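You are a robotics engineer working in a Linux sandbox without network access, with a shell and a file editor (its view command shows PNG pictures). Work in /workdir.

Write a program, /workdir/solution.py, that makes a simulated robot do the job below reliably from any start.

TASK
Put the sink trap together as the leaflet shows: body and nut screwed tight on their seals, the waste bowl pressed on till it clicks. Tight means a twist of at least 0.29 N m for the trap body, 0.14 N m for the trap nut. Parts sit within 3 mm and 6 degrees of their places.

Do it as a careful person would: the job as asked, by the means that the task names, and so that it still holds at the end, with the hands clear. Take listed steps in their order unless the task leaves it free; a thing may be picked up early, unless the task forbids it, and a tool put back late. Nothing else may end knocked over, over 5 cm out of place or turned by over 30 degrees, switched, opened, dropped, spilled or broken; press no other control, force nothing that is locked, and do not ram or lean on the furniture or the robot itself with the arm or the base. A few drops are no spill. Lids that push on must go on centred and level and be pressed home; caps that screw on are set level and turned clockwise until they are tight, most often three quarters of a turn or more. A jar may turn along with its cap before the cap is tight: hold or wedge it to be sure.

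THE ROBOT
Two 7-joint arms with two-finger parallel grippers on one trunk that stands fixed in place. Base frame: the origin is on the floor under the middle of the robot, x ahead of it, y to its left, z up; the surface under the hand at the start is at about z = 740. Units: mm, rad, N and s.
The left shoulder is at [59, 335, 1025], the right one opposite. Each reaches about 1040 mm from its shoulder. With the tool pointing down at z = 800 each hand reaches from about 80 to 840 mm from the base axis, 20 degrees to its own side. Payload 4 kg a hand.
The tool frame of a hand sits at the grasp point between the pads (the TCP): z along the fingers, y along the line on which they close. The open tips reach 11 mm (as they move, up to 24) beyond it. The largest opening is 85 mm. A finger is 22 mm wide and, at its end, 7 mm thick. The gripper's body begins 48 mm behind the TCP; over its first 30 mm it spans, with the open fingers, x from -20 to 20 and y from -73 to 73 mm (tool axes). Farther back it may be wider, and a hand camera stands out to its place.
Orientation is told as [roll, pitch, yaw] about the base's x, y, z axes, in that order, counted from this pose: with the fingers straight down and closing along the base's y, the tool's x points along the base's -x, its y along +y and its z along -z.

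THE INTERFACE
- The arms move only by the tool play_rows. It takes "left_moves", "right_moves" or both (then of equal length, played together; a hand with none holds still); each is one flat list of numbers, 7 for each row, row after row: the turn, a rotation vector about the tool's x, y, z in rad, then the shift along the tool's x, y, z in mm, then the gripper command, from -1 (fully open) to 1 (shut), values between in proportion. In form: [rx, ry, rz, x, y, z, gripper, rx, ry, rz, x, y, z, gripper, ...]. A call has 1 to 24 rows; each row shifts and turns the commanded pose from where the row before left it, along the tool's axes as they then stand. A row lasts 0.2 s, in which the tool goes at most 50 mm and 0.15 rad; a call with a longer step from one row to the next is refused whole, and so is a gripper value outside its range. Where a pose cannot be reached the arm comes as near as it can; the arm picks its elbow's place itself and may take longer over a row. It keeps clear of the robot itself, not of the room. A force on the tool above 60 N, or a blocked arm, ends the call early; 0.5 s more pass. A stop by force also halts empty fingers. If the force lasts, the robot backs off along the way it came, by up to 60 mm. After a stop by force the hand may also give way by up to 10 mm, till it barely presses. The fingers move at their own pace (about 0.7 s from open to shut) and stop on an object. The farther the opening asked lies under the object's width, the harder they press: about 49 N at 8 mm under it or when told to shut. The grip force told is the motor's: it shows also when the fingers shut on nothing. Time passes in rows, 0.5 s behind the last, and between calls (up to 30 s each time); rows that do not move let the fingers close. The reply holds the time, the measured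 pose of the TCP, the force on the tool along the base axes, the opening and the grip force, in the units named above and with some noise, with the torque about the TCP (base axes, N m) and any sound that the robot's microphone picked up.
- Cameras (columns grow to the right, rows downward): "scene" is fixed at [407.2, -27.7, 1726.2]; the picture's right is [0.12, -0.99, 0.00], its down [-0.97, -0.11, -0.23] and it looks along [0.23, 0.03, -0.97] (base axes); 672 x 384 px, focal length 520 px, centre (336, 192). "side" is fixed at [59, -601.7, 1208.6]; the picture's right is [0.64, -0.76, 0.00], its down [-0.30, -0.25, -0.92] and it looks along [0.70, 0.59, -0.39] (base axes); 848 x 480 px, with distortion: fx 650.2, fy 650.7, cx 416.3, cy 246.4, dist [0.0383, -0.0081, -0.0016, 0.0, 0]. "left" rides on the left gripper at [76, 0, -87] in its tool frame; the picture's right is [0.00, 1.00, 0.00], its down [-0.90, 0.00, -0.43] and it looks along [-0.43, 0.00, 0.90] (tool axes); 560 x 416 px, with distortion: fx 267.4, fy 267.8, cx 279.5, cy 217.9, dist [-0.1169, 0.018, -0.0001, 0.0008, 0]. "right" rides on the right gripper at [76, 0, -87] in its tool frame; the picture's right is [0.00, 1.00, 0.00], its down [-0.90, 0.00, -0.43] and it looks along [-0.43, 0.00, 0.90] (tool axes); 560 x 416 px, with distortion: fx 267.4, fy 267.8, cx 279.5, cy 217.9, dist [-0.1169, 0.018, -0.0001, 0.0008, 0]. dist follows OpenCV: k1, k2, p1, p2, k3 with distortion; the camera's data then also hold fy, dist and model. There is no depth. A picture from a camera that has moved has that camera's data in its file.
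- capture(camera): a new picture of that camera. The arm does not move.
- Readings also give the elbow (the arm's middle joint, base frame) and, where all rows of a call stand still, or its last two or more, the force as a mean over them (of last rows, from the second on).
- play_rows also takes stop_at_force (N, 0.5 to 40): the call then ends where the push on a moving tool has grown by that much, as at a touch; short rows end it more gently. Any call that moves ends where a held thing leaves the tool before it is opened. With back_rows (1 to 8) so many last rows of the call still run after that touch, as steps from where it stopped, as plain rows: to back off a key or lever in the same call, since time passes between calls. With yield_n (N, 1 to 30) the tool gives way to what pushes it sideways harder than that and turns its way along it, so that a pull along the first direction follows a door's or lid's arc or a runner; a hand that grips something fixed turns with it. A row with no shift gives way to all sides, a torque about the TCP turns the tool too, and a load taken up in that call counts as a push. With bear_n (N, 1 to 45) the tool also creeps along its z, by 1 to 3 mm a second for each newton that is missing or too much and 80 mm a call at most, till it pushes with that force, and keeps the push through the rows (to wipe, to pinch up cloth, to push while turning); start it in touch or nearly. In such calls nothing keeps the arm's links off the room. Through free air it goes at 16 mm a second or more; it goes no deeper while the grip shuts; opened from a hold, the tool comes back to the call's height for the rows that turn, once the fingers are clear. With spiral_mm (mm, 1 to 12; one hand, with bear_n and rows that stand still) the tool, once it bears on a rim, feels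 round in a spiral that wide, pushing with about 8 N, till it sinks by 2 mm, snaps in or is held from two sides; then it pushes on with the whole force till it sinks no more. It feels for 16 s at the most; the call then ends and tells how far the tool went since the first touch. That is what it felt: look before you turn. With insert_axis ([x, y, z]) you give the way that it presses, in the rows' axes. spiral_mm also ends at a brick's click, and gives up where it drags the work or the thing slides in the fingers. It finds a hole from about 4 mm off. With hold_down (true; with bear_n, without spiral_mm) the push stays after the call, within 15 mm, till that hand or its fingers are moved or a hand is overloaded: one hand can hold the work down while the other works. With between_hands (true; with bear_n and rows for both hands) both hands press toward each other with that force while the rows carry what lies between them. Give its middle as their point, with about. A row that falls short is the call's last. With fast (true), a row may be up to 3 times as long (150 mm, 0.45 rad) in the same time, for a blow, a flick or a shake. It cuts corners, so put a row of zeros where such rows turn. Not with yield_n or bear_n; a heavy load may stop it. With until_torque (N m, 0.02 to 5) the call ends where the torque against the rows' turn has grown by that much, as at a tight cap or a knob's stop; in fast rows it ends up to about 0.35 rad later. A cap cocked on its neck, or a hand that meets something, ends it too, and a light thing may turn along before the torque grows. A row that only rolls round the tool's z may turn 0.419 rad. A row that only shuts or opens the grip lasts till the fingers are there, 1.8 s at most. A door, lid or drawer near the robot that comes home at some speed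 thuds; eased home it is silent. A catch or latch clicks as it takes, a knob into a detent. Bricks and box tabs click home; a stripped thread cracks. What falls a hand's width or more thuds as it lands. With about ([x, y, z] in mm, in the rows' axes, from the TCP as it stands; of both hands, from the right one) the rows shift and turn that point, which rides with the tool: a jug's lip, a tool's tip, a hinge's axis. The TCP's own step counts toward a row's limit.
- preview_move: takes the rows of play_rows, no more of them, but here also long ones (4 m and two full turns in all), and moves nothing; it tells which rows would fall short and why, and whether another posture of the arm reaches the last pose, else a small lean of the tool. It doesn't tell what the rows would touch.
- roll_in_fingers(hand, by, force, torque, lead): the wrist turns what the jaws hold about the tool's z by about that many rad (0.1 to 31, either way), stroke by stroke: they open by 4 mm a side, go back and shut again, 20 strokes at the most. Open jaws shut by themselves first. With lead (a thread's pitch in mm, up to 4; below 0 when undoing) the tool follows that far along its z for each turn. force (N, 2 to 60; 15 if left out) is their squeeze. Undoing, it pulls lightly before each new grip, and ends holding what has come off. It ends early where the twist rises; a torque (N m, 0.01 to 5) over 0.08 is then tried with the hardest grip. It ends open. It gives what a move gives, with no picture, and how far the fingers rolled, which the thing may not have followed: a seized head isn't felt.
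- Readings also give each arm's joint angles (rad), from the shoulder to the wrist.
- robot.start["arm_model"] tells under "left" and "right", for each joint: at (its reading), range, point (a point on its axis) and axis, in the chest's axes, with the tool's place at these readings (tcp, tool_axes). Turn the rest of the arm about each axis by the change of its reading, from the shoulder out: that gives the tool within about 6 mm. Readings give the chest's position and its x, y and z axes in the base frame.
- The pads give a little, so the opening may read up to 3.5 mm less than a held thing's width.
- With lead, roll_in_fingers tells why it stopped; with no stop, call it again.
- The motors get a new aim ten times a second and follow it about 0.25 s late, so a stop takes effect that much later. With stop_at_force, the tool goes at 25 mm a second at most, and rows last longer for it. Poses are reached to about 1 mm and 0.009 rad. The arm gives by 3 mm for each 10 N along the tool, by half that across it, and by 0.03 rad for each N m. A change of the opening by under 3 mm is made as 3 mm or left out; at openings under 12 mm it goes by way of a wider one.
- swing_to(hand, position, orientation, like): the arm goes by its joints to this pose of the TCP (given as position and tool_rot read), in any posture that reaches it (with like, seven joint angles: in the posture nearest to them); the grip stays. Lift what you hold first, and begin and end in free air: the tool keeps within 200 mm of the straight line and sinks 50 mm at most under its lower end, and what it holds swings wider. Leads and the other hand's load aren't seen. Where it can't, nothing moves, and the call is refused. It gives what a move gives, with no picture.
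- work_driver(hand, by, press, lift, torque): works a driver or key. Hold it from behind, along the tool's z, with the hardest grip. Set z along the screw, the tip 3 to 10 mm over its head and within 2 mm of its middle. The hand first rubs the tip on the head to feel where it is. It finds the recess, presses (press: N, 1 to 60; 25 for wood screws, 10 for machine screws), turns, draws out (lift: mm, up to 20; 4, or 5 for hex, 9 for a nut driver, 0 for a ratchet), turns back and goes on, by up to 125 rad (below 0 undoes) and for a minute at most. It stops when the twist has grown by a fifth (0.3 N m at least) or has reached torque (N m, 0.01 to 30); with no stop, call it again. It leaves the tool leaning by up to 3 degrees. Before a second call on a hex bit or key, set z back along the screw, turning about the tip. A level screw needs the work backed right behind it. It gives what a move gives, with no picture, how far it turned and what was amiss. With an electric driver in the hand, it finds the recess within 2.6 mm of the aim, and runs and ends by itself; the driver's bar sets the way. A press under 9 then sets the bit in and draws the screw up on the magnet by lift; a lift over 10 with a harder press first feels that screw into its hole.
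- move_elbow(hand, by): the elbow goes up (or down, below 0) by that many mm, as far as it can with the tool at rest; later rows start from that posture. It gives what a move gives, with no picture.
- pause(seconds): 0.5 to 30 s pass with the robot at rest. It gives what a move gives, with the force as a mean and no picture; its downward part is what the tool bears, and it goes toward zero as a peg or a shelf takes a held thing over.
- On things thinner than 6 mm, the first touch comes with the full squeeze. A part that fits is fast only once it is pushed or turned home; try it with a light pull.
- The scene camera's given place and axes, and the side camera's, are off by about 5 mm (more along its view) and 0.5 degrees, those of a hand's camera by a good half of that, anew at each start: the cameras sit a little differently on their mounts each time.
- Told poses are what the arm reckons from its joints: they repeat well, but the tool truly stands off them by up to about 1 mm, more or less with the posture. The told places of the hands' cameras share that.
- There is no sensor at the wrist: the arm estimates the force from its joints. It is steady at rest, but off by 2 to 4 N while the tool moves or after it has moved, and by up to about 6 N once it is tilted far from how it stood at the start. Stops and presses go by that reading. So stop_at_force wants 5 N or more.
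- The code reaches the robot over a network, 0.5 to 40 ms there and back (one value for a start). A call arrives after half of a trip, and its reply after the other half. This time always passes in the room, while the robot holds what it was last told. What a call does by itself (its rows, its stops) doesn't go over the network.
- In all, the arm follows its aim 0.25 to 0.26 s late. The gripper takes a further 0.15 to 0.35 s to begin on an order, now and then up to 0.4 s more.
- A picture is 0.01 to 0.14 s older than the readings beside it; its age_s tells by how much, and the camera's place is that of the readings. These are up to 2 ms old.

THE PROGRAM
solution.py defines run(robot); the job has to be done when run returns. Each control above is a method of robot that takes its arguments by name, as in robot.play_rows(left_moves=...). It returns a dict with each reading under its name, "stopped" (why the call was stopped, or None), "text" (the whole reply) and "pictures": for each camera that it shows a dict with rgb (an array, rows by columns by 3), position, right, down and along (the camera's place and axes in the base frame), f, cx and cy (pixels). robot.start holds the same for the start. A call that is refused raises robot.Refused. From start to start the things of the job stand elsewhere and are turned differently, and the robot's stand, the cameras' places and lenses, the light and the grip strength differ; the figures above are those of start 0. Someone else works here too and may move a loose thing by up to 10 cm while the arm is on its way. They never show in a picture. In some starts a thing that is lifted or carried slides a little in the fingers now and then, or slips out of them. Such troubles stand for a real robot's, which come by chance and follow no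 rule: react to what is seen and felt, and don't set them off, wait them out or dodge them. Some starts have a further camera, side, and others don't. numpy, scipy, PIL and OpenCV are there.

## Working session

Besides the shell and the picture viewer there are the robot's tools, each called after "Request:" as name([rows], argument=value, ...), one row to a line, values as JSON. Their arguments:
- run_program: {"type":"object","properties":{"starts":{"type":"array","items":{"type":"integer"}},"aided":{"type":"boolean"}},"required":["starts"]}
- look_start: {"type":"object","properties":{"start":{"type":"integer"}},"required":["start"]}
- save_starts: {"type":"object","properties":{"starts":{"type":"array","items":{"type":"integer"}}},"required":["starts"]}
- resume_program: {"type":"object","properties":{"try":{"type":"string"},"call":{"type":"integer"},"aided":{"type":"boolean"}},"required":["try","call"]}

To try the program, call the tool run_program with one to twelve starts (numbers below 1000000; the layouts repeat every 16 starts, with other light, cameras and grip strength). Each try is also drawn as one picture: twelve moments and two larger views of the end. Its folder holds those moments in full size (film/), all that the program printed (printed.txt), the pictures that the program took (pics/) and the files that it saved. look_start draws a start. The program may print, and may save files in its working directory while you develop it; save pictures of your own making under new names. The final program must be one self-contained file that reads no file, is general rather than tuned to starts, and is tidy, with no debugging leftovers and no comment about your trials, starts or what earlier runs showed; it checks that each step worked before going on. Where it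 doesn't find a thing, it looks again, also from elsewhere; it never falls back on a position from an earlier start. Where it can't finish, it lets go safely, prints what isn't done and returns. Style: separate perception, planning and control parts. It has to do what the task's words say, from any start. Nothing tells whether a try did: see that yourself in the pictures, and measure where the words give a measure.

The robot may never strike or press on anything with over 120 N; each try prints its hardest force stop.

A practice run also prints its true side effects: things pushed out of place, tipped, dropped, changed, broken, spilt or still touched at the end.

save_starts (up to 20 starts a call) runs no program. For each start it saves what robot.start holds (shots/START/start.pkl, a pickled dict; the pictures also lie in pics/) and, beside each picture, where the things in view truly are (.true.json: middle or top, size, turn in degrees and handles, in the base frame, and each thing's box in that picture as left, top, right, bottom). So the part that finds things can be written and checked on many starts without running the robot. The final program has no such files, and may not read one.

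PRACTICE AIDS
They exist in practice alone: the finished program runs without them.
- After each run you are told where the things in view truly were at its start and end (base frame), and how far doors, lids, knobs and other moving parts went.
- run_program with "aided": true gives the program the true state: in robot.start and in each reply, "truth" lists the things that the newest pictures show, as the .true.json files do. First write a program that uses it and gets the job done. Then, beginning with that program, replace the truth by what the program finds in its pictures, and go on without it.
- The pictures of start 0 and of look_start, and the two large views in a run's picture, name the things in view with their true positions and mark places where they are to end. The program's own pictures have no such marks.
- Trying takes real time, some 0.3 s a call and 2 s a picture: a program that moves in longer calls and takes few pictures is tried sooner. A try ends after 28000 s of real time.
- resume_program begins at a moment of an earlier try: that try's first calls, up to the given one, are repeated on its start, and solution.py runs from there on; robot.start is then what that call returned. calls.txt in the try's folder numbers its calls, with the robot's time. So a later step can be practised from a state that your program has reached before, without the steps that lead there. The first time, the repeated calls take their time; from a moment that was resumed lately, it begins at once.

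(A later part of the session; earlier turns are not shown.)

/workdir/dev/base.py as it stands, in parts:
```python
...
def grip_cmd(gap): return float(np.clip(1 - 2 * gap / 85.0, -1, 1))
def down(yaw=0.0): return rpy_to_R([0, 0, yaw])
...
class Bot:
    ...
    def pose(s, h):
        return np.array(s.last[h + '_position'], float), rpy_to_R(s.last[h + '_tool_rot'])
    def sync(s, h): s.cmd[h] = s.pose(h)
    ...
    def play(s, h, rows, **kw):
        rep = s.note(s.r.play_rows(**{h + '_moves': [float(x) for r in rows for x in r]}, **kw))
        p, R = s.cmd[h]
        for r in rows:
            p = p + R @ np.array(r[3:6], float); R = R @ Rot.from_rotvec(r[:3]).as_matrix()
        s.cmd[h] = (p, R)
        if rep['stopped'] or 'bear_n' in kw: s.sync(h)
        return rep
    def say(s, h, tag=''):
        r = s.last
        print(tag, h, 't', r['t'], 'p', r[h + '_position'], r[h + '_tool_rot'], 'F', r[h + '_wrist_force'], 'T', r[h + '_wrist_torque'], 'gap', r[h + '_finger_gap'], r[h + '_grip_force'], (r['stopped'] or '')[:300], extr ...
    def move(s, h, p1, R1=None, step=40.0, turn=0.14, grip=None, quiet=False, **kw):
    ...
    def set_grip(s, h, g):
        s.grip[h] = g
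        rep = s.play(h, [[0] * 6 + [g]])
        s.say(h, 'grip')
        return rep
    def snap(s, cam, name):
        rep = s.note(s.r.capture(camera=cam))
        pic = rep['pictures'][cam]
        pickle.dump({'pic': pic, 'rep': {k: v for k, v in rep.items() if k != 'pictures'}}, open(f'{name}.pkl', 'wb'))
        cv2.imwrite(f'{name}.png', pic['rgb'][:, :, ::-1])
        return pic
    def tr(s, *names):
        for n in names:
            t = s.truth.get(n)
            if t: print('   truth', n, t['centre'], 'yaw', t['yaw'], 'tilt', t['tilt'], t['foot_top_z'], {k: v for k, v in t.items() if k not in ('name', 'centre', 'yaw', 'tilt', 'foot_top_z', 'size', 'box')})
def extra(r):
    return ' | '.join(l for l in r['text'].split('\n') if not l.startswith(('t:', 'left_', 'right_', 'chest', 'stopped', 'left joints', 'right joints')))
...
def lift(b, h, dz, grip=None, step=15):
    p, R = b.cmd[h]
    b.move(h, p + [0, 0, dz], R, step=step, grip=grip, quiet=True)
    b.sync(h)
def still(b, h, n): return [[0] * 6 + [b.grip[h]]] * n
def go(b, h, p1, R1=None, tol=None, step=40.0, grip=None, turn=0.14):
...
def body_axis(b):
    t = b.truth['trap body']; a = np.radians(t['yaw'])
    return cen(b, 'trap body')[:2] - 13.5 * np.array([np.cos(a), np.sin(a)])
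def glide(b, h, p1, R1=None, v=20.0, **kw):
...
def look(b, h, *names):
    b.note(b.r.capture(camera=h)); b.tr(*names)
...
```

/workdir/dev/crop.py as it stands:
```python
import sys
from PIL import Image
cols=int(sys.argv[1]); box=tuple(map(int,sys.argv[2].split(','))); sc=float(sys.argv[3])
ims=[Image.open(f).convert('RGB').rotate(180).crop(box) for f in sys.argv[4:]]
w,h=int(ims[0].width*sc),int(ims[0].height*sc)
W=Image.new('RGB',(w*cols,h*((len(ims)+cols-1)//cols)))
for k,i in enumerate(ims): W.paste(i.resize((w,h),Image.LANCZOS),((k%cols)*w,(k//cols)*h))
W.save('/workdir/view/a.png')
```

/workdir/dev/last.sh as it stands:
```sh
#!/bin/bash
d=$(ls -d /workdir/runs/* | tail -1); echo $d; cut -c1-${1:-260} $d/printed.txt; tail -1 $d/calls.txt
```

```bash
cd /workdir; cat > dev/e12.py <<'EOF'
def run(robot):
    b = Bot(robot)
    h = 'left'; w = np.array([420.3, 0.1])
    go(b, h, [520, 200, 900], down(0), grip=grip_cmd(60)); look(b, h, 'trap body')
    a = body_axis(b)
    go(b, h, [a[0], a[1], 880]); go(b, h, [a[0], a[1], 825], tol=0.5); print(b.pose(h)[0] - [a[0], a[1], 825]); b.set_grip(h, 1)
    glide(b, h, [a[0], a[1], 850]); glide(b, h, [a[0] - 30, a[1], 890]); glide(b, h, [w[0], w[1], 890], down(1.6), v=40)
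    glide(b, h, [w[0], w[1], 890], down(3.3)); glide(b, h, [w[0], w[1], 890], down(5.0))
    go(b, h, [w[0], w[1], 880], tol=0.4); b.snap(h, 'c0'); b.tr('trap body', 'trap cup'); print(body_axis(b)); b.say(h)
    b.move(h, [w[0], w[1], 855], step=2, stop_at_force=5); b.say(h); b.snap(h, 'c1'); b.tr('trap body', 'trap cup', 'cup seal')
    b.play(h, still(b, h, 8), bear_n=8); b.say(h); look(b, h, 'trap body', 'trap cup', 'cup seal')
    for k in range(13):
        b.play(h, [[0, 0, 0.1, 0, 0, 0, 1]] * 4, bear_n=8); b.say(h); look(b, h, 'trap body', 'trap cup')
EOF
cat dev/base.py dev/e12.py > solution.py
```

```text
(no output)
```

Request:
resume_program(try="runs/016_start5", call=50, aided=true)

```text
start 5: the program ran to its end; ended at 101 s after 45 calls; force stops 0; side effects: trap body is still touched; picture: runs/017_start5/film.png
truly, at the start (base frame, mm): trap cup middle [596.0, -35.0, 767.0], turned -6.0 degrees; cup seal middle [600.0, 167.0, 754.0], turned -86.0 degrees; dip pipe middle [700.0, 161.0, 794.0], turned -86.0 degrees; pipe seal middle [592.0, 263.0, 755.0], turned -86.0 degrees; waste strainer middle [687.0, -201.0, 752.0], turned -90.0 degrees; waste stopper middle [590.0, -295.0, 760.0], turned -90.0 degrees; trap body middle [685.0, 255.0, 781.0], turned -86.0 degrees; trap nut middle [591.0, -199.0, 755.0], turned -90.0 degrees; waste bowl middle [686.0, -293.0, 765.0], turned -90.0 degrees; parts tray middle [639.0, -247.0, 746.0], turned -90.0 degrees; parts tray middle [644.0, 219.0, 746.0], turned -86.0 degrees
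truly, at the end (base frame, mm): trap cup middle [419.0, 0.0, 767.0], turned -38.0 degrees; cup seal middle [419.0, 0.0, 779.0], turned -121.0 degrees; dip pipe middle [700.0, 161.0, 794.0], turned -86.0 degrees; pipe seal middle [592.0, 263.0, 755.0], turned -86.0 degrees; waste strainer middle [687.0, -201.0, 752.0], turned -90.0 degrees; waste stopper middle [590.0, -295.0, 760.0], turned -90.0 degrees; trap body middle [418.0, -14.0, 825.0], turned -97.0 degrees; trap nut middle [591.0, -199.0, 755.0], turned -90.0 degrees; waste bowl middle [686.0, -293.0, 765.0], turned -90.0 degrees; parts tray middle [639.0, -247.0, 746.0], turned -90.0 degrees; parts tray middle [644.0, 219.0, 746.0], turned -86.0 degrees
16.0, 13.0, 826.0] yaw 109.0 tilt 0 [789.0, 863.0] {}
   truth trap cup [421.0, 0.0, 767.0] yaw -16.0 tilt 0 [740.0, 794.0] {}
 left t 90.8 p [420.0, -0.3, 870.9] [0.002, 0.002, 3.002] F [-2.8, -0.2, 7.3] T [0.08, -0.06, -0.02] gap 38.7 36.7  
   truth trap body [422.0, 13.0, 826.0] yaw 86.0 tilt 0 [789.0, 863.0] {}
   truth trap cup [421.0, 0.0, 767.0] yaw -18.0 tilt 0 [740.0, 794.0] {}
 left t 92.2 p [420.1, -0.3, 870.7] [0.0, 0.002, 2.597] F [-2.2, 0.9, 7.0] T [-0.06, 0.0, 0.05] gap 38.7 36.3  
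   truth trap body [427.0, 12.0, 826.0] yaw 63.0 tilt 0 [789.0, 863.0] {}
   truth trap cup [421.0, -1.0, 767.0] yaw -19.0 tilt 0 [740.0, 794.0] {}
 left t 93.5 p [419.9, -1.1, 870.6] [0.002, 0.003, 2.203] F [-1.5, 1.7, 7.8] T [-0.15, 0.07, 0.02] gap 38.7 36.4  
   truth trap body [431.0, 7.0, 826.0] yaw 40.0 tilt 0 [789.0, 863.0] {}
   truth trap cup [420.0, -1.0, 767.0] yaw -22.0 tilt 0 [740.0, 794.0] {}
 left t 94.8 p [420.1, -0.8, 870.5] [0.002, 0.005, 1.799] F [-2.7, 0.7, 7.6] T [0.04, 0.15, -0.02] gap 38.7 36.6  
   truth trap body [433.0, 3.0, 826.0] yaw 17.0 tilt 0 [789.0, 863.0] {}
   truth trap cup [420.0, -1.0, 767.0] yaw -23.0 tilt 0 [740.0, 794.0] {}
 left t 96.1 p [420.3, -1.5, 870.4] [-0.004, 0.007, 1.398] F [-0.9, -1.9, 7.7] T [-0.04, 0.19, 0.08] gap 38.7 36.6  
   truth trap body [434.0, -3.0, 826.0] yaw -6.0 tilt 0 [788.0, 863.0] {}
   truth trap cup [421.0, -2.0, 767.0] yaw -27.0 tilt 0 [740.0, 794.0] {}
 left t 97.5 p [420.3, -1.5, 870.3] [-0.004, 0.005, 1.002] F [-1.4, 0.7, 6.2] T [-0.33, 0.03, -0.02] gap 38.7 36.4  
   truth trap body [432.0, -8.0, 825.0] yaw -28.0 tilt 0 [788.0, 863.0] {}
   truth trap cup [420.0, -2.0, 767.0] yaw -28.0 tilt 0 [740.0, 794.0] {}
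 left t 98.8 p [419.7, -1.0, 870.1] [-0.002, 0.003, 0.604] F [-1.8, -1.2, 6.3] T [0.02, 0.29, 0.15] gap 38.7 36.4  
   truth trap body [428.0, -12.0, 825.0] yaw -51.0 tilt 0 [788.0, 863.0] {}
   truth trap cup [419.0, -2.0, 767.0] yaw -34.0 tilt 0 [740.0, 794.0] {}
 left t 100.1 p [419.4, -0.3, 869.8] [0.0, -0.002, 0.201] F [-1.4, 0.3, 7.3] T [-0.04, 0.06, 0.05] gap 38.7 35.9  
   truth trap body [423.0, -13.0, 825.0] yaw -74.0 tilt 0 [788.0, 862.0] {}
   truth trap cup [419.0, -1.0, 767.0] yaw -37.0 tilt 0 [740.0, 794.0] {}
 left t 101.4 p [419.5, -0.4, 869.6] [0.0, -0.001, -0.203] F [-2.6, 0.5, 9.4] T [0.1, 0.04, 0.14] gap 38.7 36.5  
   truth trap body [418.0, -14.0, 825.0] yaw -97.0 tilt 0 [788.0, 862.0] {}
   truth trap cup [419.0, 0.0, 767.0] yaw -38.0 tilt 0 [740.0, 794.0] {}
```

```bash
cd /workdir; dev/last.sh 200
```

```text
/workdir/runs/017_start5
   truth trap body [685.0, 255.0, 781.0] yaw -86.0 tilt 0 [744.0, 818.0] {}
[0.3417124  0.33288532 0.8       ]
grip left t 61.1 p [684.5, 268.5, 826.1] [0.0, 0.007, 0.003] F [0.0, 0.3, -0.5] T [-0.02, 0.07, 0.04] gap 38.7 36.6  
   truth trap body [408.0, -5.0, 835.0] yaw -160.0 tilt 0 [797.0, 872.0] {}
   truth trap cup [421.0, 0.0, 767.0] yaw -6.0 tilt 0 [740.0, 794.0] {}
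[420.68585038  -0.38272807]
 left t 80.1 p [420.2, -0.0, 879.7] [0.0, -0.002, -1.288] F [-0.2, 0.2, -0.8] T [-0.01, -0.02, 0.08] gap 38.7 36.7  
left move [420.3   0.1 855. ] err [-0.3 -0.2 16.6] [ 0.001  0.    -0.004] F [-0.3, 0.7, 0.6] stopped in row 7 (left hand): the force on the tool changed by as much as was asked; the commanded pose now
 left t 82.0 p [420.0, -0.1, 871.6] [0.0, 0.0, -1.29] F [-0.3, 0.7, 0.6] T [-0.13, 0.04, -0.03] gap 38.7 36.8 stopped in row 7 (left hand): the force on the tool changed by as much as was asked; the c
   truth trap body [408.0, -4.0, 827.0] yaw -160.0 tilt 0 [790.0, 864.0] {}
   truth trap cup [420.0, 0.0, 767.0] yaw -7.0 tilt 0 [740.0, 794.0] {}
   truth cup seal [420.0, 0.0, 779.0] yaw -90.0 tilt 0 [776.0, 781.0] {}
 left t 84.2 p [420.1, -0.2, 871.6] [0.0, 0.0, -1.29] F [-1.7, 1.5, 6.5] T [-0.08, 0.08, -0.01] gap 38.7 36.9  
   truth trap body [408.0, -4.0, 827.0] yaw -160.0 tilt 0 [790.0, 864.0] {}
   truth trap cup [420.0, 0.0, 767.0] yaw -6.0 tilt 0 [740.0, 794.0] {}
   truth cup seal [420.0, 0.0, 779.0] yaw -90.0 tilt 0 [776.0, 781.0] {}
 left t 85.5 p [419.8, -0.5, 871.5] [0.0, -0.002, -1.681] F [-0.3, -1.4, 6.0] T [0.14, 0.25, 0.13] gap 38.7 36.6  
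   truth trap body [407.0, 0.0, 827.0] yaw 178.0 tilt 0 [790.0, 864.0] {}
   truth trap cup [420.0, 0.0, 767.0] yaw -10.0 tilt 0 [740.0, 794.0] {}
 left t 86.8 p [420.5, -0.4, 871.3] [0.002, -0.002, -2.08] F [-0.7, 0.5, 7.3] T [0.11, 0.01, 0.13] gap 38.7 36.6  
   truth trap body [409.0, 6.0, 827.0] yaw 155.0 tilt 0 [790.0, 864.0] {}
   truth trap cup [421.0, 0.0, 767.0] yaw -13.0 tilt 0 [740.0, 794.0] {}
 left t 88.2 p [420.1, -0.6, 871.1] [0.0, -0.004, -2.485] F [-3.1, 0.1, 6.9] T [0.03, -0.11, -0.03] gap 38.7 35.9  
   truth trap body [412.0, 10.0, 826.0] yaw 132.0 tilt 0 [789.0, 864.0] {}
   truth trap cup [421.0, 0.0, 767.0] yaw -15.0 tilt 0 [740.0, 794.0] {}
 left t 89.5 p [420.0, -0.1, 871.1] [0.002, -0.003, -2.885] F [-1.6, 0.5, 4.8] T [-0.09, 0.14, -0.05] gap 38.7 36.8  
   truth trap body [416.0, 13.0, 826.0] yaw 109.0 tilt 0 [789.0, 863.0] {}
   truth trap cup [421.0, 0.0, 767.0] yaw -16.0 tilt 0 [740.0, 794.0] {}
 left t 90.8 p [420.0, -0.3, 870.9] [0.002, 0.002, 3.002] F [-2.8, -0.2, 7.3] T [0.08, -0.06, -0.02] gap 38.7 36.7  
   truth trap body [422.0, 13.0, 826.0] yaw 86.0 tilt 0 [789.0, 863.0] {}
   truth trap cup [421.0, 0.0, 767.0] yaw -18.0 tilt 0 [740.0, 794.0] {}
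 left t 92.2 p [420.1, -0.3, 870.7] [0.0, 0.002, 2.597] F [-2.2, 0.9, 7.0] T [-0.06, 0.0, 0.05] gap 38.7 36.3  
   truth trap body [427.0, 12.0, 826.0] yaw 63.0 tilt 0 [789.0, 863.0] {}
   truth trap cup [421.0, -1.0, 767.0] yaw -19.0 tilt 0 [740.0, 794.0] {}
 left t 93.5 p [419.9, -1.1, 870.6] [0.002, 0.003, 2.203] F [-1.5, 1.7, 7.8] T [-0.15, 0.07, 0.02] gap 38.7 36.4  
   truth trap body [431.0, 7.0, 826.0] yaw 40.0 tilt 0 [789.0, 863.0] {}
   truth trap cup [420.0, -1.0, 767.0] yaw -22.0 tilt 0 [740.0, 794.0] {}
 left t 94.8 p [420.1, -0.8, 870.5] [0.002, 0.005, 1.799] F [-2.7, 0.7, 7.6] T [0.04, 0.15, -0.02] gap 38.7 36.6  
   truth trap body [433.0, 3.0, 826.0] yaw 17.0 tilt 0 [789.0, 863.0] {}
   truth trap cup [420.0, -1.0, 767.0] yaw -23.0 tilt 0 [740.0, 794.0] {}
 left t 96.1 p [420.3, -1.5, 870.4] [-0.004, 0.007, 1.398] F [-0.9, -1.9, 7.7] T [-0.04, 0.19, 0.08] gap 38.7 36.6  
   truth trap body [434.0, -3.0, 826.0] yaw -6.0 tilt 0 [788.0, 863.0] {}
   truth trap cup [421.0, -2.0, 767.0] yaw -27.0 tilt 0 [740.0, 794.0] {}
 left t 97.5 p [420.3, -1.5, 870.3] [-0.004, 0.005, 1.002] F [-1.4, 0.7, 6.2] T [-0.33, 0.03, -0.02] gap 38.7 36.4  
   truth trap body [432.0, -8.0, 825.0] yaw -28.0 tilt 0 [788.0, 863.0] {}
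   truth trap cup [420.0, -2.0, 767.0] yaw -28.0 tilt 0 [740.0, 794.0] {}
 left t 98.8 p [419.7, -1.0, 870.1] [-0.002, 0.003, 0.604] F [-1.8, -1.2, 6.3] T [0.02, 0.29, 0.15] gap 38.7 36.4  
   truth trap body [428.0, -12.0, 825.0] yaw -51.0 tilt 0 [788.0, 863.0] {}
   truth trap cup [419.0, -2.0, 767.0] yaw -34.0 tilt 0 [740.0, 794.0] {}
 left t 100.1 p [419.4, -0.3, 869.8] [0.0, -0.002, 0.201] F [-1.4, 0.3, 7.3] T [-0.04, 0.06, 0.05] gap 38.7 35.9  
   truth trap body [423.0, -13.0, 825.0] yaw -74.0 tilt 0 [788.0, 862.0] {}
   truth trap cup [419.0, -1.0, 767.0] yaw -37.0 tilt 0 [740.0, 794.0] {}
 left t 101.4 p [419.5, -0.4, 869.6] [0.0, -0.001, -0.203] F [-2.6, 0.5, 9.4] T [0.1, 0.04, 0.14] gap 38.7 36.5  
   truth trap body [418.0, -14.0, 825.0] yaw -97.0 tilt 0 [788.0, 862.0] {}
   truth trap cup [419.0, 0.0, 767.0] yaw -38.0 tilt 0 [740.0, 794.0] {}
95 101.4 s capture
```

```bash
cd /workdir; cat >> dev/base.py <<'EOF'
def roll(b, h, ang, per=0.4, **kw):
    n = int(np.ceil(abs(ang) / per))
    return b.play(h, [[0, 0, ang / n, 0, 0, 0, b.grip[h]]] * n, **kw)
def rel(b, a, c):
    return (b.truth[a]['yaw'] - b.truth[c]['yaw'] + 180) % 360 - 180
def brief(b, h, tag=''):
    r = b.last
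    print(tag, 't', r['t'], r[h + '_position'], r[h + '_tool_rot'], 'F', r[h + '_wrist_force'], 'T', r[h + '_wrist_torque'], r[h + '_finger_gap'], (r['stopped'] or '')[:120], extra(r)[:200])
EOF
cat > dev/e13.py <<'EOF'
def run(robot):
    b = Bot(robot)
    h = 'left'
    def st(tag):
        brief(b, h, tag); look(b, h); t = b.truth
        print('      body', t['trap body']['yaw'], t['trap body']['foot_top_z'], 'cup', t['trap cup']['centre'], t['trap cup']['yaw'], 'rel', rel(b, 'trap body', 'trap cup'), 'seal', t['cup seal']['foot_top_z'])
    for s in range(5):
        z = b.pose(h)[0][2]
        b.play(h, [[0, 0, 0, 0, 0, -4, 1]]); b.set_grip(h, grip_cmd(50)); b.sync(h); st('open')
        roll(b, h, -5.2)
        go(b, h, list(body_axis(b)) + [z], down(5.0), tol=0.6); b.set_grip(h, 1)
        b.play(h, still(b, h, 6), bear_n=15); st('grip')
        for k in range(2):
            roll(b, h, 2.6, per=0.2, bear_n=15); st('turn')
EOF
cat dev/base.py dev/e13.py > solution.py
```

```text
(no output)
```

Request:
resume_program(try="runs/017_start5", call=94, aided=true)

```text
start 5: the program ran to its end; ended at 193 s after 64 calls; force stops 0; side effects: trap cup on the floor; trap seal on the floor; trap body on the floor; picture: runs/018_start5/film.png
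truly, at the start (base frame, mm): trap cup middle [596.0, -35.0, 767.0], turned -6.0 degrees; cup seal middle [600.0, 167.0, 754.0], turned -86.0 degrees; dip pipe middle [700.0, 161.0, 794.0], turned -86.0 degrees; pipe seal middle [592.0, 263.0, 755.0], turned -86.0 degrees; waste strainer middle [687.0, -201.0, 752.0], turned -90.0 degrees; waste stopper middle [590.0, -295.0, 760.0], turned -90.0 degrees; trap body middle [685.0, 255.0, 781.0], turned -86.0 degrees; trap nut middle [591.0, -199.0, 755.0], turned -90.0 degrees; waste bowl middle [686.0, -293.0, 765.0], turned -90.0 degrees; parts tray middle [639.0, -247.0, 746.0], turned -90.0 degrees; parts tray middle [644.0, 219.0, 746.0], turned -86.0 degrees
truly, at the end (base frame, mm): trap cup middle [511.0, 162.0, 30.0], turned 163.0 degrees; cup seal middle [504.0, 149.0, 29.0], turned -33.0 degrees; dip pipe middle [700.0, 161.0, 794.0], turned -86.0 degrees; pipe seal middle [592.0, 263.0, 755.0], turned -86.0 degrees; waste strainer middle [687.0, -201.0, 752.0], turned -90.0 degrees; waste stopper middle [590.0, -295.0, 760.0], turned -90.0 degrees; trap body middle [474.0, 118.0, 35.0], turned 153.0 degrees; trap nut middle [591.0, -199.0, 755.0], turned -90.0 degrees; waste bowl middle [686.0, -293.0, 765.0], turned -90.0 degrees; parts tray middle [639.0, -247.0, 746.0], turned -90.0 degrees
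truly, parts that move: brown carton back bottom flap turns from 90 (shut) to 0 (open) degrees: 0 at the start, 0 to 0 on the way, 0 at the end
5, 0.8] T [0.06, 0.04, 0.1] gap 0.0 20.4  heard: thud, thud
grip t 178.3 [203.8, 2.4, 732.4] [0.005, 0.005, -1.285] F [-0.8, 1.0, 0.6] T [-0.15, -0.08, 0.05] 0.0  
      body 153.0 [-14.0, 84.0] cup [511.0, 162.0, 30.0] 163.0 rel -10.0 seal [-5.0, 63.0]
turn t 180.4 [203.7, 3.1, 703.8] [-0.003, 0.007, -2.143] F [-1.4, 0.8, 0.4] T [-0.14, 0.01, 0.0] 0.0  left hand out of reach, approached as far as the arm can: row 5 (row 5: the arm would meet the robot's body; short by 0.0 mm and 0.14 rad)
      body 153.0 [-14.0, 84.0] cup [511.0, 162.0, 30.0] 163.0 rel -10.0 seal [-5.0, 63.0]
turn t 181.2 [203.5, 3.2, 703.0] [-0.003, 0.007, -2.17] F [-0.9, -0.4, 0.2] T [0.03, 0.18, -0.08] 0.0  left hand out of reach, approached as far as the arm can: row 1 (row 1: the arm would meet the robot's body; short by 0.0 mm and 0.175 rad)
      body 153.0 [-14.0, 84.0] cup [511.0, 162.0, 30.0] 163.0 rel -10.0 seal [-5.0, 63.0]
grip left t 187.4 p [199.8, 4.3, 707.9] [-0.007, 0.007, -2.173] F [-4.2, 2.7, 1.4] T [-0.12, 0.05, -0.16] gap 19.8 0.1  
open t 187.4 [199.8, 4.3, 707.9] [-0.007, 0.007, -2.173] F [-4.2, 2.7, 1.4] T [-0.12, 0.05, -0.16] 19.8  
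      body 153.0 [-14.0, 84.0] cup [511.0, 162.0, 30.0] 163.0 rel -10.0 seal [-5.0, 63.0]
   go left hand out of reach, approached as far as the arm can: row 1 (row 1: the arm would meet the robot's body; short by 18.0 mm and 0.122 rad)
grip left t 190.3 p [204.2, 5.5, 706.6] [-0.003, 0.009, -2.103] F [-2.1, 0.6, -0.3] T [-0.11, -0.22, 0.13] gap 0.0 27.8  
grip t 191.0 [204.1, 5.5, 704.8] [-0.003, 0.009, -2.103] F [-1.5, 0.7, 0.2] T [-0.11, -0.03, 0.09] 0.0  left hand out of reach, approached as far as the arm can: row 1 (row 1: the arm would meet the robot's body; short by 0.0 mm and 0.0 rad)
      body 153.0 [-14.0, 84.0] cup [511.0, 162.0, 30.0] 163.0 rel -10.0 seal [-5.0, 63.0]
turn t 191.8 [203.9, 5.3, 703.6] [0.0, 0.011, -2.157] F [-1.3, 0.2, 1.7] T [-0.17, 0.04, 0.06] 0.0  left hand out of reach, approached as far as the arm can: row 1 (row 1: the arm would meet the robot's body; short by 0.0 mm and 0.14 rad)
      body 153.0 [-14.0, 84.0] cup [511.0, 162.0, 30.0] 163.0 rel -10.0 seal [-5.0, 63.0]
turn t 192.7 [203.5, 5.4, 702.0] [-0.004, 0.009, -2.187] F [-0.8, -0.3, 2.0] T [-0.08, 0.04, -0.11] 0.0  left hand out of reach, approached as far as the arm can: row 1 (row 1: the arm would meet the robot's body; short by 0.0 mm and 0.175 rad)
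      body 153.0 [-14.0, 84.0] cup [511.0, 162.0, 30.0] 163.0 rel -10.0 seal [-5.0, 63.0]
```

```bash
cd /workdir; dev/last.sh 200
```

```text
/workdir/runs/018_start5
grip left t 103.2 p [419.8, 0.7, 868.7] [0.0, -0.002, -0.203] F [-1.4, -0.4, 0.7] T [0.09, -0.11, 0.08] gap 49.6 0.1  
open t 103.2 [419.8, 0.7, 868.7] [0.0, -0.002, -0.203] F [-1.4, -0.4, 0.7] T [0.09, -0.11, 0.08] 49.6  
      body -97.0 [788.0, 862.0] cup [420.0, 1.0, 767.0] -38.0 rel -59.0 seal [776.0, 781.0]
grip left t 111.1 p [419.7, 0.2, 871.1] [0.004, 0.0, -1.285] F [-0.7, 0.7, -1.3] T [0.01, -0.14, -0.06] gap 38.7 36.5  
grip t 112.8 [419.9, 0.2, 871.0] [0.004, 0.0, -1.283] F [-4.0, 2.6, 14.5] T [0.11, -0.02, -0.05] 38.7  
      body -97.0 [788.0, 862.0] cup [420.0, 1.0, 767.0] -38.0 rel -59.0 seal [776.0, 781.0]
turn t 117.2 [422.1, 0.1, 869.7] [0.003, 0.006, 2.403] F [-0.2, 1.2, 12.6] T [0.07, 0.05, -0.13] 38.7  
      body 114.0 [787.0, 861.0] cup [423.0, -1.0, 767.0] -43.0 rel 157.0 seal [776.0, 781.0]
turn t 121.7 [422.0, -3.0, 868.7] [-0.009, -0.009, -0.196] F [0.2, -1.4, 13.3] T [-0.09, 0.34, -0.02] 38.7  
      body -35.0 [785.0, 860.0] cup [422.0, -3.0, 767.0] -51.0 rel 16.0 seal [776.0, 781.0]
grip left t 123.9 p [421.3, -1.5, 868.5] [-0.007, -0.009, -0.199] F [-0.7, 0.3, -0.2] T [-0.07, 0.1, -0.05] gap 49.6 0.1  
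open t 123.9 [421.3, -1.5, 868.5] [-0.007, -0.009, -0.199] F [-0.7, 0.3, -0.2] T [-0.07, 0.1, -0.05] 49.6  
      body -35.0 [785.0, 859.0] cup [421.0, -2.0, 767.0] -52.0 rel 17.0 seal [776.0, 781.0]
grip left t 133.2 p [395.3, -38.7, 867.6] [0.0, 0.002, -1.286] F [-0.9, -0.1, -0.7] T [-0.01, -0.08, -0.11] gap 0.0 27.0  
grip t 134.9 [395.4, -38.2, 840.7] [-0.002, 0.002, -1.286] F [-0.4, 0.7, 1.2] T [-0.1, 0.02, 0.16] 0.0  
      body 91.0 [785.0, 859.0] cup [367.0, -78.0, 767.0] 71.0 rel 20.0 seal [776.0, 781.0]
turn t 139.4 [395.0, -37.7, 771.9] [0.005, -0.005, 2.394] F [-0.3, 0.5, -0.5] T [-0.03, -0.07, 0.02] 0.0  
      body 111.0 [785.0, 859.0] cup [347.0, -113.0, 767.0] 92.0 rel 19.0 seal [776.0, 782.0]
turn t 143.8 [395.1, -41.0, 764.1] [-0.005, -0.003, -0.204] F [-3.3, 0.9, 15.5] T [0.02, 0.24, 0.18] 0.0  
      body 76.0 [785.0, 859.0] cup [286.0, -15.0, 767.0] 56.0 rel 20.0 seal [776.0, 782.0]
grip left t 146.4 p [395.2, -40.6, 764.5] [-0.004, 0.0, -0.206] F [-0.8, 0.5, -1.9] T [0.03, 0.0, -0.01] gap 50.6 0.1  
open t 146.4 [395.2, -40.6, 764.5] [-0.004, 0.0, -0.206] F [-0.8, 0.5, -1.9] T [0.03, 0.0, -0.01] 50.6  
      body 76.0 [785.0, 859.0] cup [286.0, -15.0, 767.0] 56.0 rel 20.0 seal [776.0, 782.0]
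grip left t 155.4 p [285.5, -16.3, 763.8] [0.0, 0.004, -1.288] F [-0.5, 0.1, 0.5] T [0.09, -0.06, -0.02] gap 0.0 29.6  
grip t 157.1 [285.5, -16.3, 763.8] [0.0, 0.002, -1.288] F [-2.4, 4.2, 14.3] T [0.13, -0.04, -0.04] 0.0  
      body 55.0 [713.0, 839.0] cup [214.0, 12.0, 740.0] 28.0 rel 27.0 seal [714.0, 778.0]
turn t 161.6 [283.9, -21.4, 763.7] [0.005, 0.003, 2.394] F [-1.6, -3.9, 13.7] T [-0.17, 0.44, 0.12] 0.0  
      body 53.0 [713.0, 839.0] cup [213.0, 12.0, 739.0] 27.0 rel 26.0 seal [713.0, 776.0]
turn t 166.0 [284.7, -20.5, 763.9] [-0.005, 0.0, -0.204] F [-2.5, -0.7, 16.9] T [-0.2, 0.09, 0.12] 0.0  
      body 53.0 [713.0, 839.0] cup [213.0, 12.0, 738.0] 27.0 rel 26.0 seal [713.0, 776.0]
grip left t 168.7 p [284.4, -19.9, 764.4] [-0.005, -0.002, -0.205] F [-0.8, 0.4, 0.6] T [-0.17, -0.03, -0.01] gap 49.9 0.1  
open t 168.7 [284.4, -19.9, 764.4] [-0.005, -0.002, -0.205] F [-0.8, 0.4, 0.6] T [-0.17, -0.03, -0.01] 49.9  
      body 53.0 [713.0, 839.0] cup [213.0, 12.0, 738.0] 27.0 rel 26.0 seal [713.0, 776.0]
   go left hand out of reach, approached as far as the arm can: row 3 (row 3: the arm would meet the robot's body; short by 10.0 mm and 0.0 rad)
grip left t 176.6 p [204.0, 2.2, 760.2] [0.005, 0.005, -1.287] F [-0.3, -0.5, 0.8] T [0.06, 0.04, 0.1] gap 0.0 20.4  heard: thud, thud
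grip t 178.3 [203.8, 2.4, 732.4] [0.005, 0.005, -1.285] F [-0.8, 1.0, 0.6] T [-0.15, -0.08, 0.05] 0.0  
      body 153.0 [-14.0, 84.0] cup [511.0, 162.0, 30.0] 163.0 rel -10.0 seal [-5.0, 63.0]
turn t 180.4 [203.7, 3.1, 703.8] [-0.003, 0.007, -2.143] F [-1.4, 0.8, 0.4] T [-0.14, 0.01, 0.0] 0.0  left hand out of reach, approached as far as the arm can: row 5 (row 5: the arm would meet the rob
      body 153.0 [-14.0, 84.0] cup [511.0, 162.0, 30.0] 163.0 rel -10.0 seal [-5.0, 63.0]
turn t 181.2 [203.5, 3.2, 703.0] [-0.003, 0.007, -2.17] F [-0.9, -0.4, 0.2] T [0.03, 0.18, -0.08] 0.0  left hand out of reach, approached as far as the arm can: row 1 (row 1: the arm would meet the ro
      body 153.0 [-14.0, 84.0] cup [511.0, 162.0, 30.0] 163.0 rel -10.0 seal [-5.0, 63.0]
grip left t 187.4 p [199.8, 4.3, 707.9] [-0.007, 0.007, -2.173] F [-4.2, 2.7, 1.4] T [-0.12, 0.05, -0.16] gap 19.8 0.1  
open t 187.4 [199.8, 4.3, 707.9] [-0.007, 0.007, -2.173] F [-4.2, 2.7, 1.4] T [-0.12, 0.05, -0.16] 19.8  
      body 153.0 [-14.0, 84.0] cup [511.0, 162.0, 30.0] 163.0 rel -10.0 seal [-5.0, 63.0]
   go left hand out of reach, approached as far as the arm can: row 1 (row 1: the arm would meet the robot's body; short by 18.0 mm and 0.122 rad)
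grip left t 190.3 p [204.2, 5.5, 706.6] [-0.003, 0.009, -2.103] F [-2.1, 0.6, -0.3] T [-0.11, -0.22, 0.13] gap 0.0 27.8  
grip t 191.0 [204.1, 5.5, 704.8] [-0.003, 0.009, -2.103] F [-1.5, 0.7, 0.2] T [-0.11, -0.03, 0.09] 0.0  left hand out of reach, approached as far as the arm can: row 1 (row 1: the arm would meet the r
      body 153.0 [-14.0, 84.0] cup [511.0, 162.0, 30.0] 163.0 rel -10.0 seal [-5.0, 63.0]
turn t 191.8 [203.9, 5.3, 703.6] [0.0, 0.011, -2.157] F [-1.3, 0.2, 1.7] T [-0.17, 0.04, 0.06] 0.0  left hand out of reach, approached as far as the arm can: row 1 (row 1: the arm would meet the robot
      body 153.0 [-14.0, 84.0] cup [511.0, 162.0, 30.0] 163.0 rel -10.0 seal [-5.0, 63.0]
turn t 192.7 [203.5, 5.4, 702.0] [-0.004, 0.009, -2.187] F [-0.8, -0.3, 2.0] T [-0.08, 0.04, -0.11] 0.0  left hand out of reach, approached as far as the arm can: row 1 (row 1: the arm would meet the 
      body 153.0 [-14.0, 84.0] cup [511.0, 162.0, 30.0] 163.0 rel -10.0 seal [-5.0, 63.0]
158 192.7 s capture
```

```bash
cd /workdir; ls runs/018_start5/pics | head -30; sed -n 94,125p runs/018_start5/calls.txt; python dev/crop.py 2 100,0,460,300 2 runs/017_start5/c0.png runs/017_start5/c1.png
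```

```text
116_left.json
116_left.png
123_left.json
123_left.png
126_left.json
126_left.png
128_left.json
128_left.png
132_left.json
132_left.png
140_left.json
140_left.png
143_left.json
143_left.png
145_left.json
145_left.png
148_left.json
148_left.png
155_left.json
155_left.png
158_left.json
158_left.png
160_left.json
160_left.png
163_left.json
163_left.png
169_left.json
169_left.png
171_left.json
171_left.png
94 101.4 s play_rows
95 102.1 s play_rows
96 103.2 s play_rows
97 103.3 s capture
98 108.1 s play_rows
99 108.8 s play_rows
100 109.5 s play_rows
101 111.1 s play_rows
102 112.8 s play_rows
103 112.8 s capture
104 117.2 s play_rows
105 117.2 s capture
106 121.7 s play_rows
107 121.7 s capture
108 122.4 s play_rows
109 123.9 s play_rows
110 123.9 s capture
111 129.0 s play_rows
112 129.9 s play_rows
113 130.8 s play_rows
114 131.5 s play_rows
115 133.2 s play_rows
116 134.9 s play_rows
117 134.9 s capture
118 139.4 s play_rows
119 139.4 s capture
120 143.8 s play_rows
121 143.8 s capture
122 144.5 s play_rows
123 146.4 s play_rows
124 146.5 s capture
125 151.3 s play_rows
```

View /workdir/view/a.png

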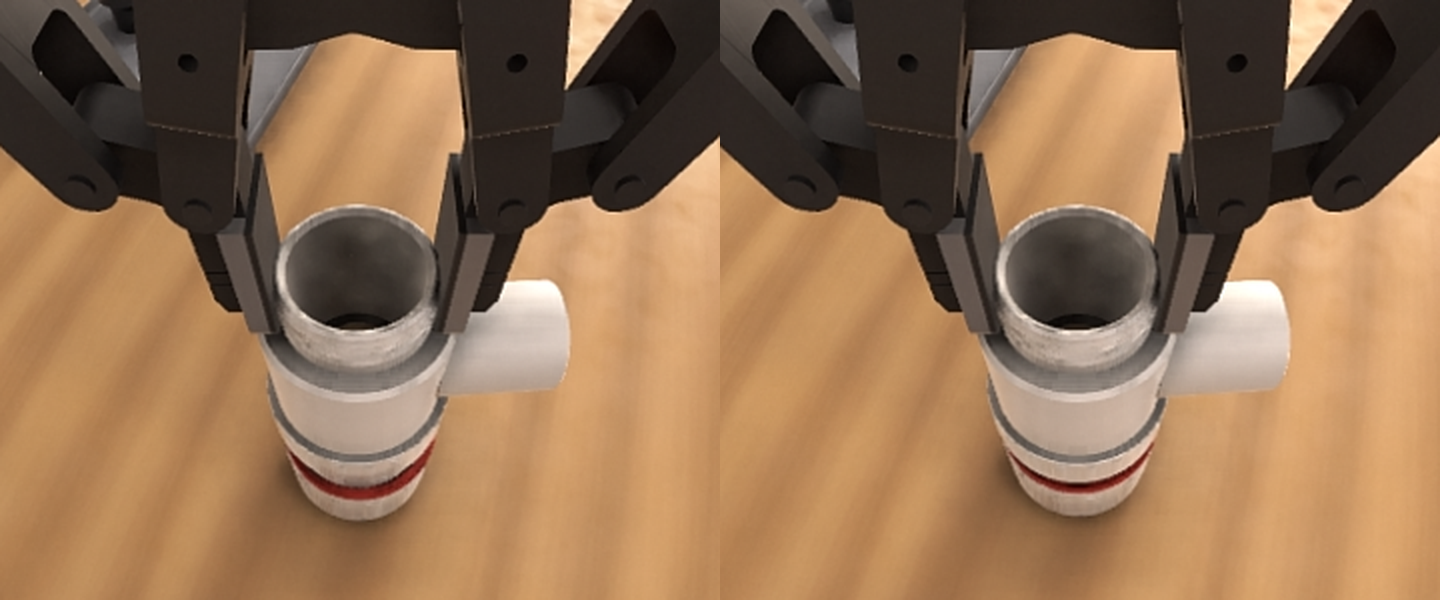

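View /workdir/runs/018_start5/film.png

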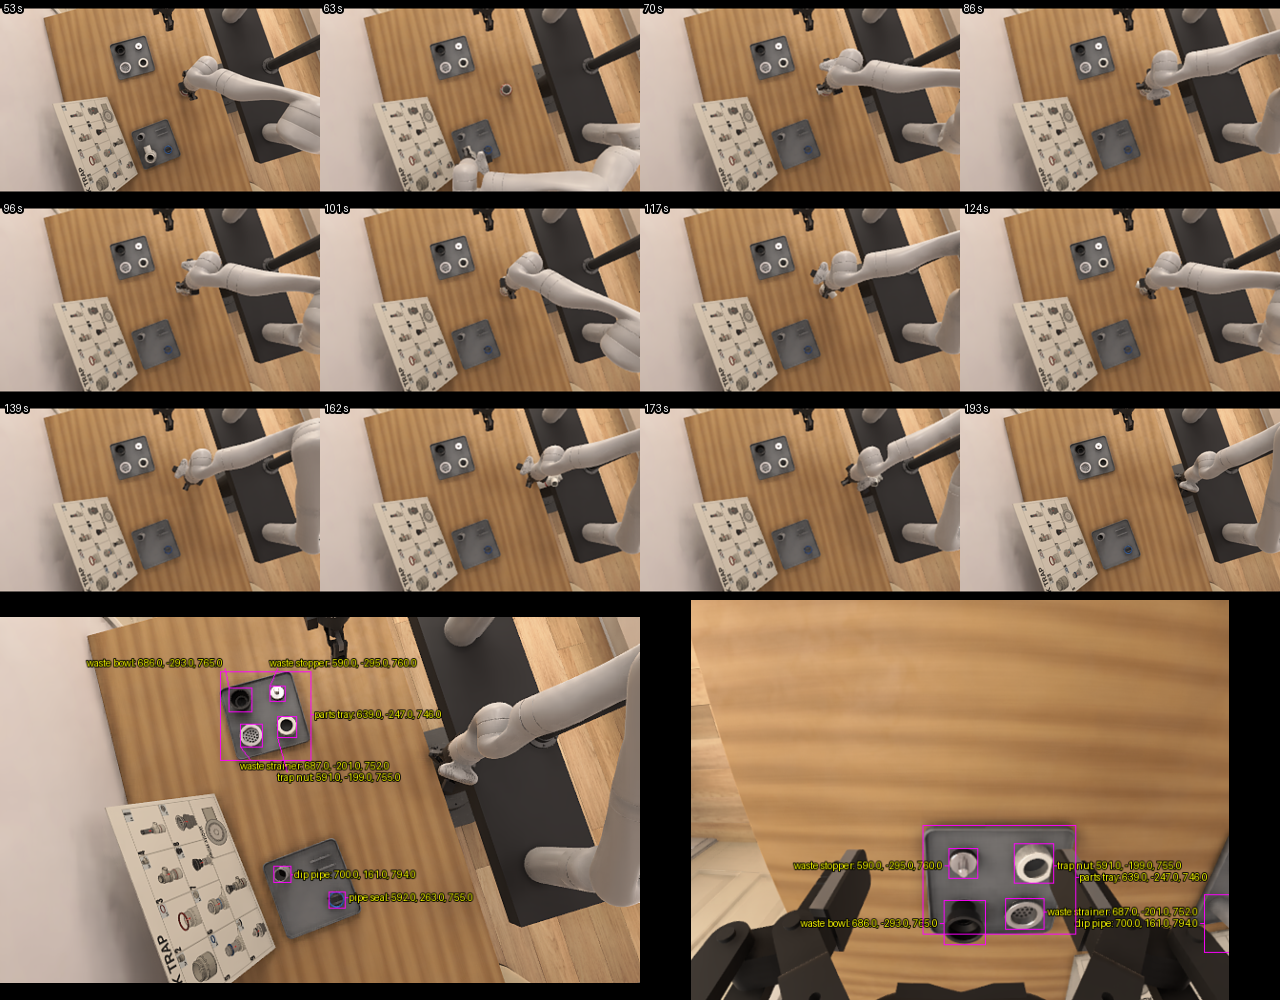

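```bash
cd /workdir; cat > dev/e13.py <<'EOF'
def run(robot):
    b = Bot(robot)
    h = 'left'
    def st(tag):
        brief(b, h, tag); look(b, h); t = b.truth
        print('      j', b.last['left_joint angles'], 'body', t['trap body']['yaw'], t['trap body']['foot_top_z'], 'cup', t['trap cup']['centre'], t['trap cup']['yaw'], 'rel', rel(b, 'trap body', 'trap cup'), 'seal', t['cup seal']['foot_top_z'])
    look(b, h)
    for s in range(5):
        z = b.truth['trap body']['foot_top_z'][1] + 9
        b.set_grip(h, grip_cmd(56)); b.sync(h); lift(b, h, 20)
        roll(b, h, -(4.2 - b.last['left_tool_rot'][2])); st('back')
        a = list(body_axis(b))
        go(b, h, a + [z + 20], down(4.2)); go(b, h, a + [z], tol=0.6); b.set_grip(h, 1)
        b.play(h, still(b, h, 6), bear_n=15); st('grip')
        for k in range(2):
            roll(b, h, 1.8, per=0.2, bear_n=15); st('turn')
        b.play(h, [[0, 0, 0, 0, 0, -4, 1]])
EOF
cat dev/base.py dev/e13.py > solution.py
```

```text
(no output)
```

Request:
resume_program(try="runs/018_start5", call=110, aided=true)

```text
start 5: the program ran to its end; ended at 216 s after 72 calls; force stops 0; side effects: trap body is still touched; picture: runs/019_start5/film.png
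truly, at the start (base frame, mm): trap cup middle [596.0, -35.0, 767.0], turned -6.0 degrees; cup seal middle [600.0, 167.0, 754.0], turned -86.0 degrees; dip pipe middle [700.0, 161.0, 794.0], turned -86.0 degrees; pipe seal middle [592.0, 263.0, 755.0], turned -86.0 degrees; waste strainer middle [687.0, -201.0, 752.0], turned -90.0 degrees; waste stopper middle [590.0, -295.0, 760.0], turned -90.0 degrees; trap body middle [685.0, 255.0, 781.0], turned -86.0 degrees; trap nut middle [591.0, -199.0, 755.0], turned -90.0 degrees; waste bowl middle [686.0, -293.0, 765.0], turned -90.0 degrees; parts tray middle [639.0, -247.0, 746.0], turned -90.0 degrees; parts tray middle [644.0, 219.0, 746.0], turned -86.0 degrees
truly, at the end (base frame, mm): trap cup middle [431.0, -7.0, 767.0], turned 178.0 degrees; cup seal middle [431.0, -7.0, 779.0], turned 95.0 degrees; dip pipe middle [700.0, 161.0, 794.0], turned -86.0 degrees; pipe seal middle [592.0, 263.0, 755.0], turned -86.0 degrees; waste strainer middle [687.0, -201.0, 752.0], turned -90.0 degrees; waste stopper middle [590.0, -295.0, 760.0], turned -90.0 degrees; trap body middle [443.0, -1.0, 818.0], turned 23.0 degrees; trap nut middle [591.0, -199.0, 755.0], turned -90.0 degrees; waste bowl middle [686.0, -293.0, 765.0], turned -90.0 degrees; parts tray middle [639.0, -247.0, 746.0], turned -90.0 degrees; parts tray middle [644.0, 219.0, 746.0], turned -86.0 degrees
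80.8 p [426.0, -2.8, 863.7] [-0.009, -0.002, 0.602] F [-0.9, 0.4, -0.3] T [-0.03, -0.07, -0.09] gap 56.3 0.0  
back t 185.5 [424.4, -3.1, 879.4] [0.007, 0.004, -2.082] F [-0.6, 0.9, 0.8] T [-0.15, -0.01, -0.09] 56.3  
      j [1.464, 1.084, 1.524, 1.625, -1.087, 1.496, -0.925] body 67.0 [781.0, 855.0] cup [426.0, -3.0, 767.0] -140.0 rel -153.0 seal [776.0, 781.0]
grip left t 188.2 p [426.6, -3.6, 864.3] [-0.003, 0.002, -2.084] F [0.2, 0.0, 1.0] T [-0.09, 0.11, -0.04] gap 38.4 37.0  
grip t 189.9 [426.8, -3.7, 864.3] [-0.003, -0.002, -2.084] F [-3.4, 1.8, 15.6] T [-0.02, 0.13, -0.03] 38.4  
      j [1.445, 1.1, 1.489, 1.627, -1.101, 1.475, -0.92] body 68.0 [781.0, 855.0] cup [427.0, -4.0, 767.0] -140.0 rel -152.0 seal [776.0, 781.0]
turn t 193.2 [428.7, -4.7, 862.9] [-0.002, 0.002, 2.403] F [0.3, -1.5, 12.7] T [0.03, -0.09, 0.07] 38.1  
      j [1.344, 0.855, 1.089, 1.621, -0.81, 1.176, 0.672] body -32.0 [781.0, 855.0] cup [429.0, -5.0, 767.0] 121.0 rel -153.0 seal [776.0, 781.0]
turn t 196.5 [428.4, -5.7, 862.4] [-0.002, -0.001, 0.599] F [0.3, -0.2, 13.3] T [-0.07, 0.04, 0.26] 38.1  
      j [1.075, 0.675, 0.548, 1.609, -0.405, 0.97, 2.15] body -135.0 [781.0, 855.0] cup [429.0, -6.0, 767.0] 18.0 rel -153.0 seal [776.0, 781.0]
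grip left t 199.0 p [428.3, -5.5, 862.4] [-0.002, 0.0, 0.595] F [-0.1, 1.0, -0.2] T [-0.18, 0.03, 0.17] gap 56.3 0.2  
back t 203.7 [426.7, -4.2, 877.4] [-0.003, 0.005, -2.075] F [-1.1, 2.4, -0.9] T [-0.54, -0.11, -0.03] 56.3  
      j [1.445, 1.047, 1.456, 1.607, -1.042, 1.454, -0.967] body -135.0 [781.0, 855.0] cup [429.0, -5.0, 767.0] 18.0 rel -153.0 seal [776.0, 781.0]
grip left t 207.1 p [429.5, -5.4, 863.6] [0.005, -0.002, -2.079] F [-0.9, 0.3, -0.1] T [-0.16, -0.04, 0.0] gap 38.4 36.0  
grip t 208.8 [429.7, -5.4, 863.6] [0.006, -0.005, -2.079] F [-4.8, 2.5, 15.9] T [-0.09, 0.04, 0.0] 38.4  
      j [1.435, 1.056, 1.424, 1.625, -1.065, 1.415, -0.951] body -135.0 [781.0, 855.0] cup [430.0, -6.0, 767.0] 18.0 rel -153.0 seal [776.0, 781.0]
turn t 212.1 [431.6, -6.3, 862.1] [0.002, 0.011, 2.409] F [-0.8, 0.7, 14.0] T [-0.16, -0.06, 0.18] 38.1  
      j [1.307, 0.819, 1.005, 1.618, -0.756, 1.127, 0.628] body 125.0 [781.0, 855.0] cup [432.0, -6.0, 767.0] -82.0 rel -153.0 seal [776.0, 781.0]
turn t 215.3 [430.2, -6.9, 861.8] [0.0, 0.0, 0.605] F [-3.6, 2.1, 14.5] T [-0.08, -0.16, -0.02] 38.1  
      j [1.021, 0.667, 0.463, 1.597, -0.344, 0.96, 2.091] body 23.0 [781.0, 855.0] cup [431.0, -7.0, 767.0] 178.0 rel -155.0 seal [776.0, 781.0]
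```

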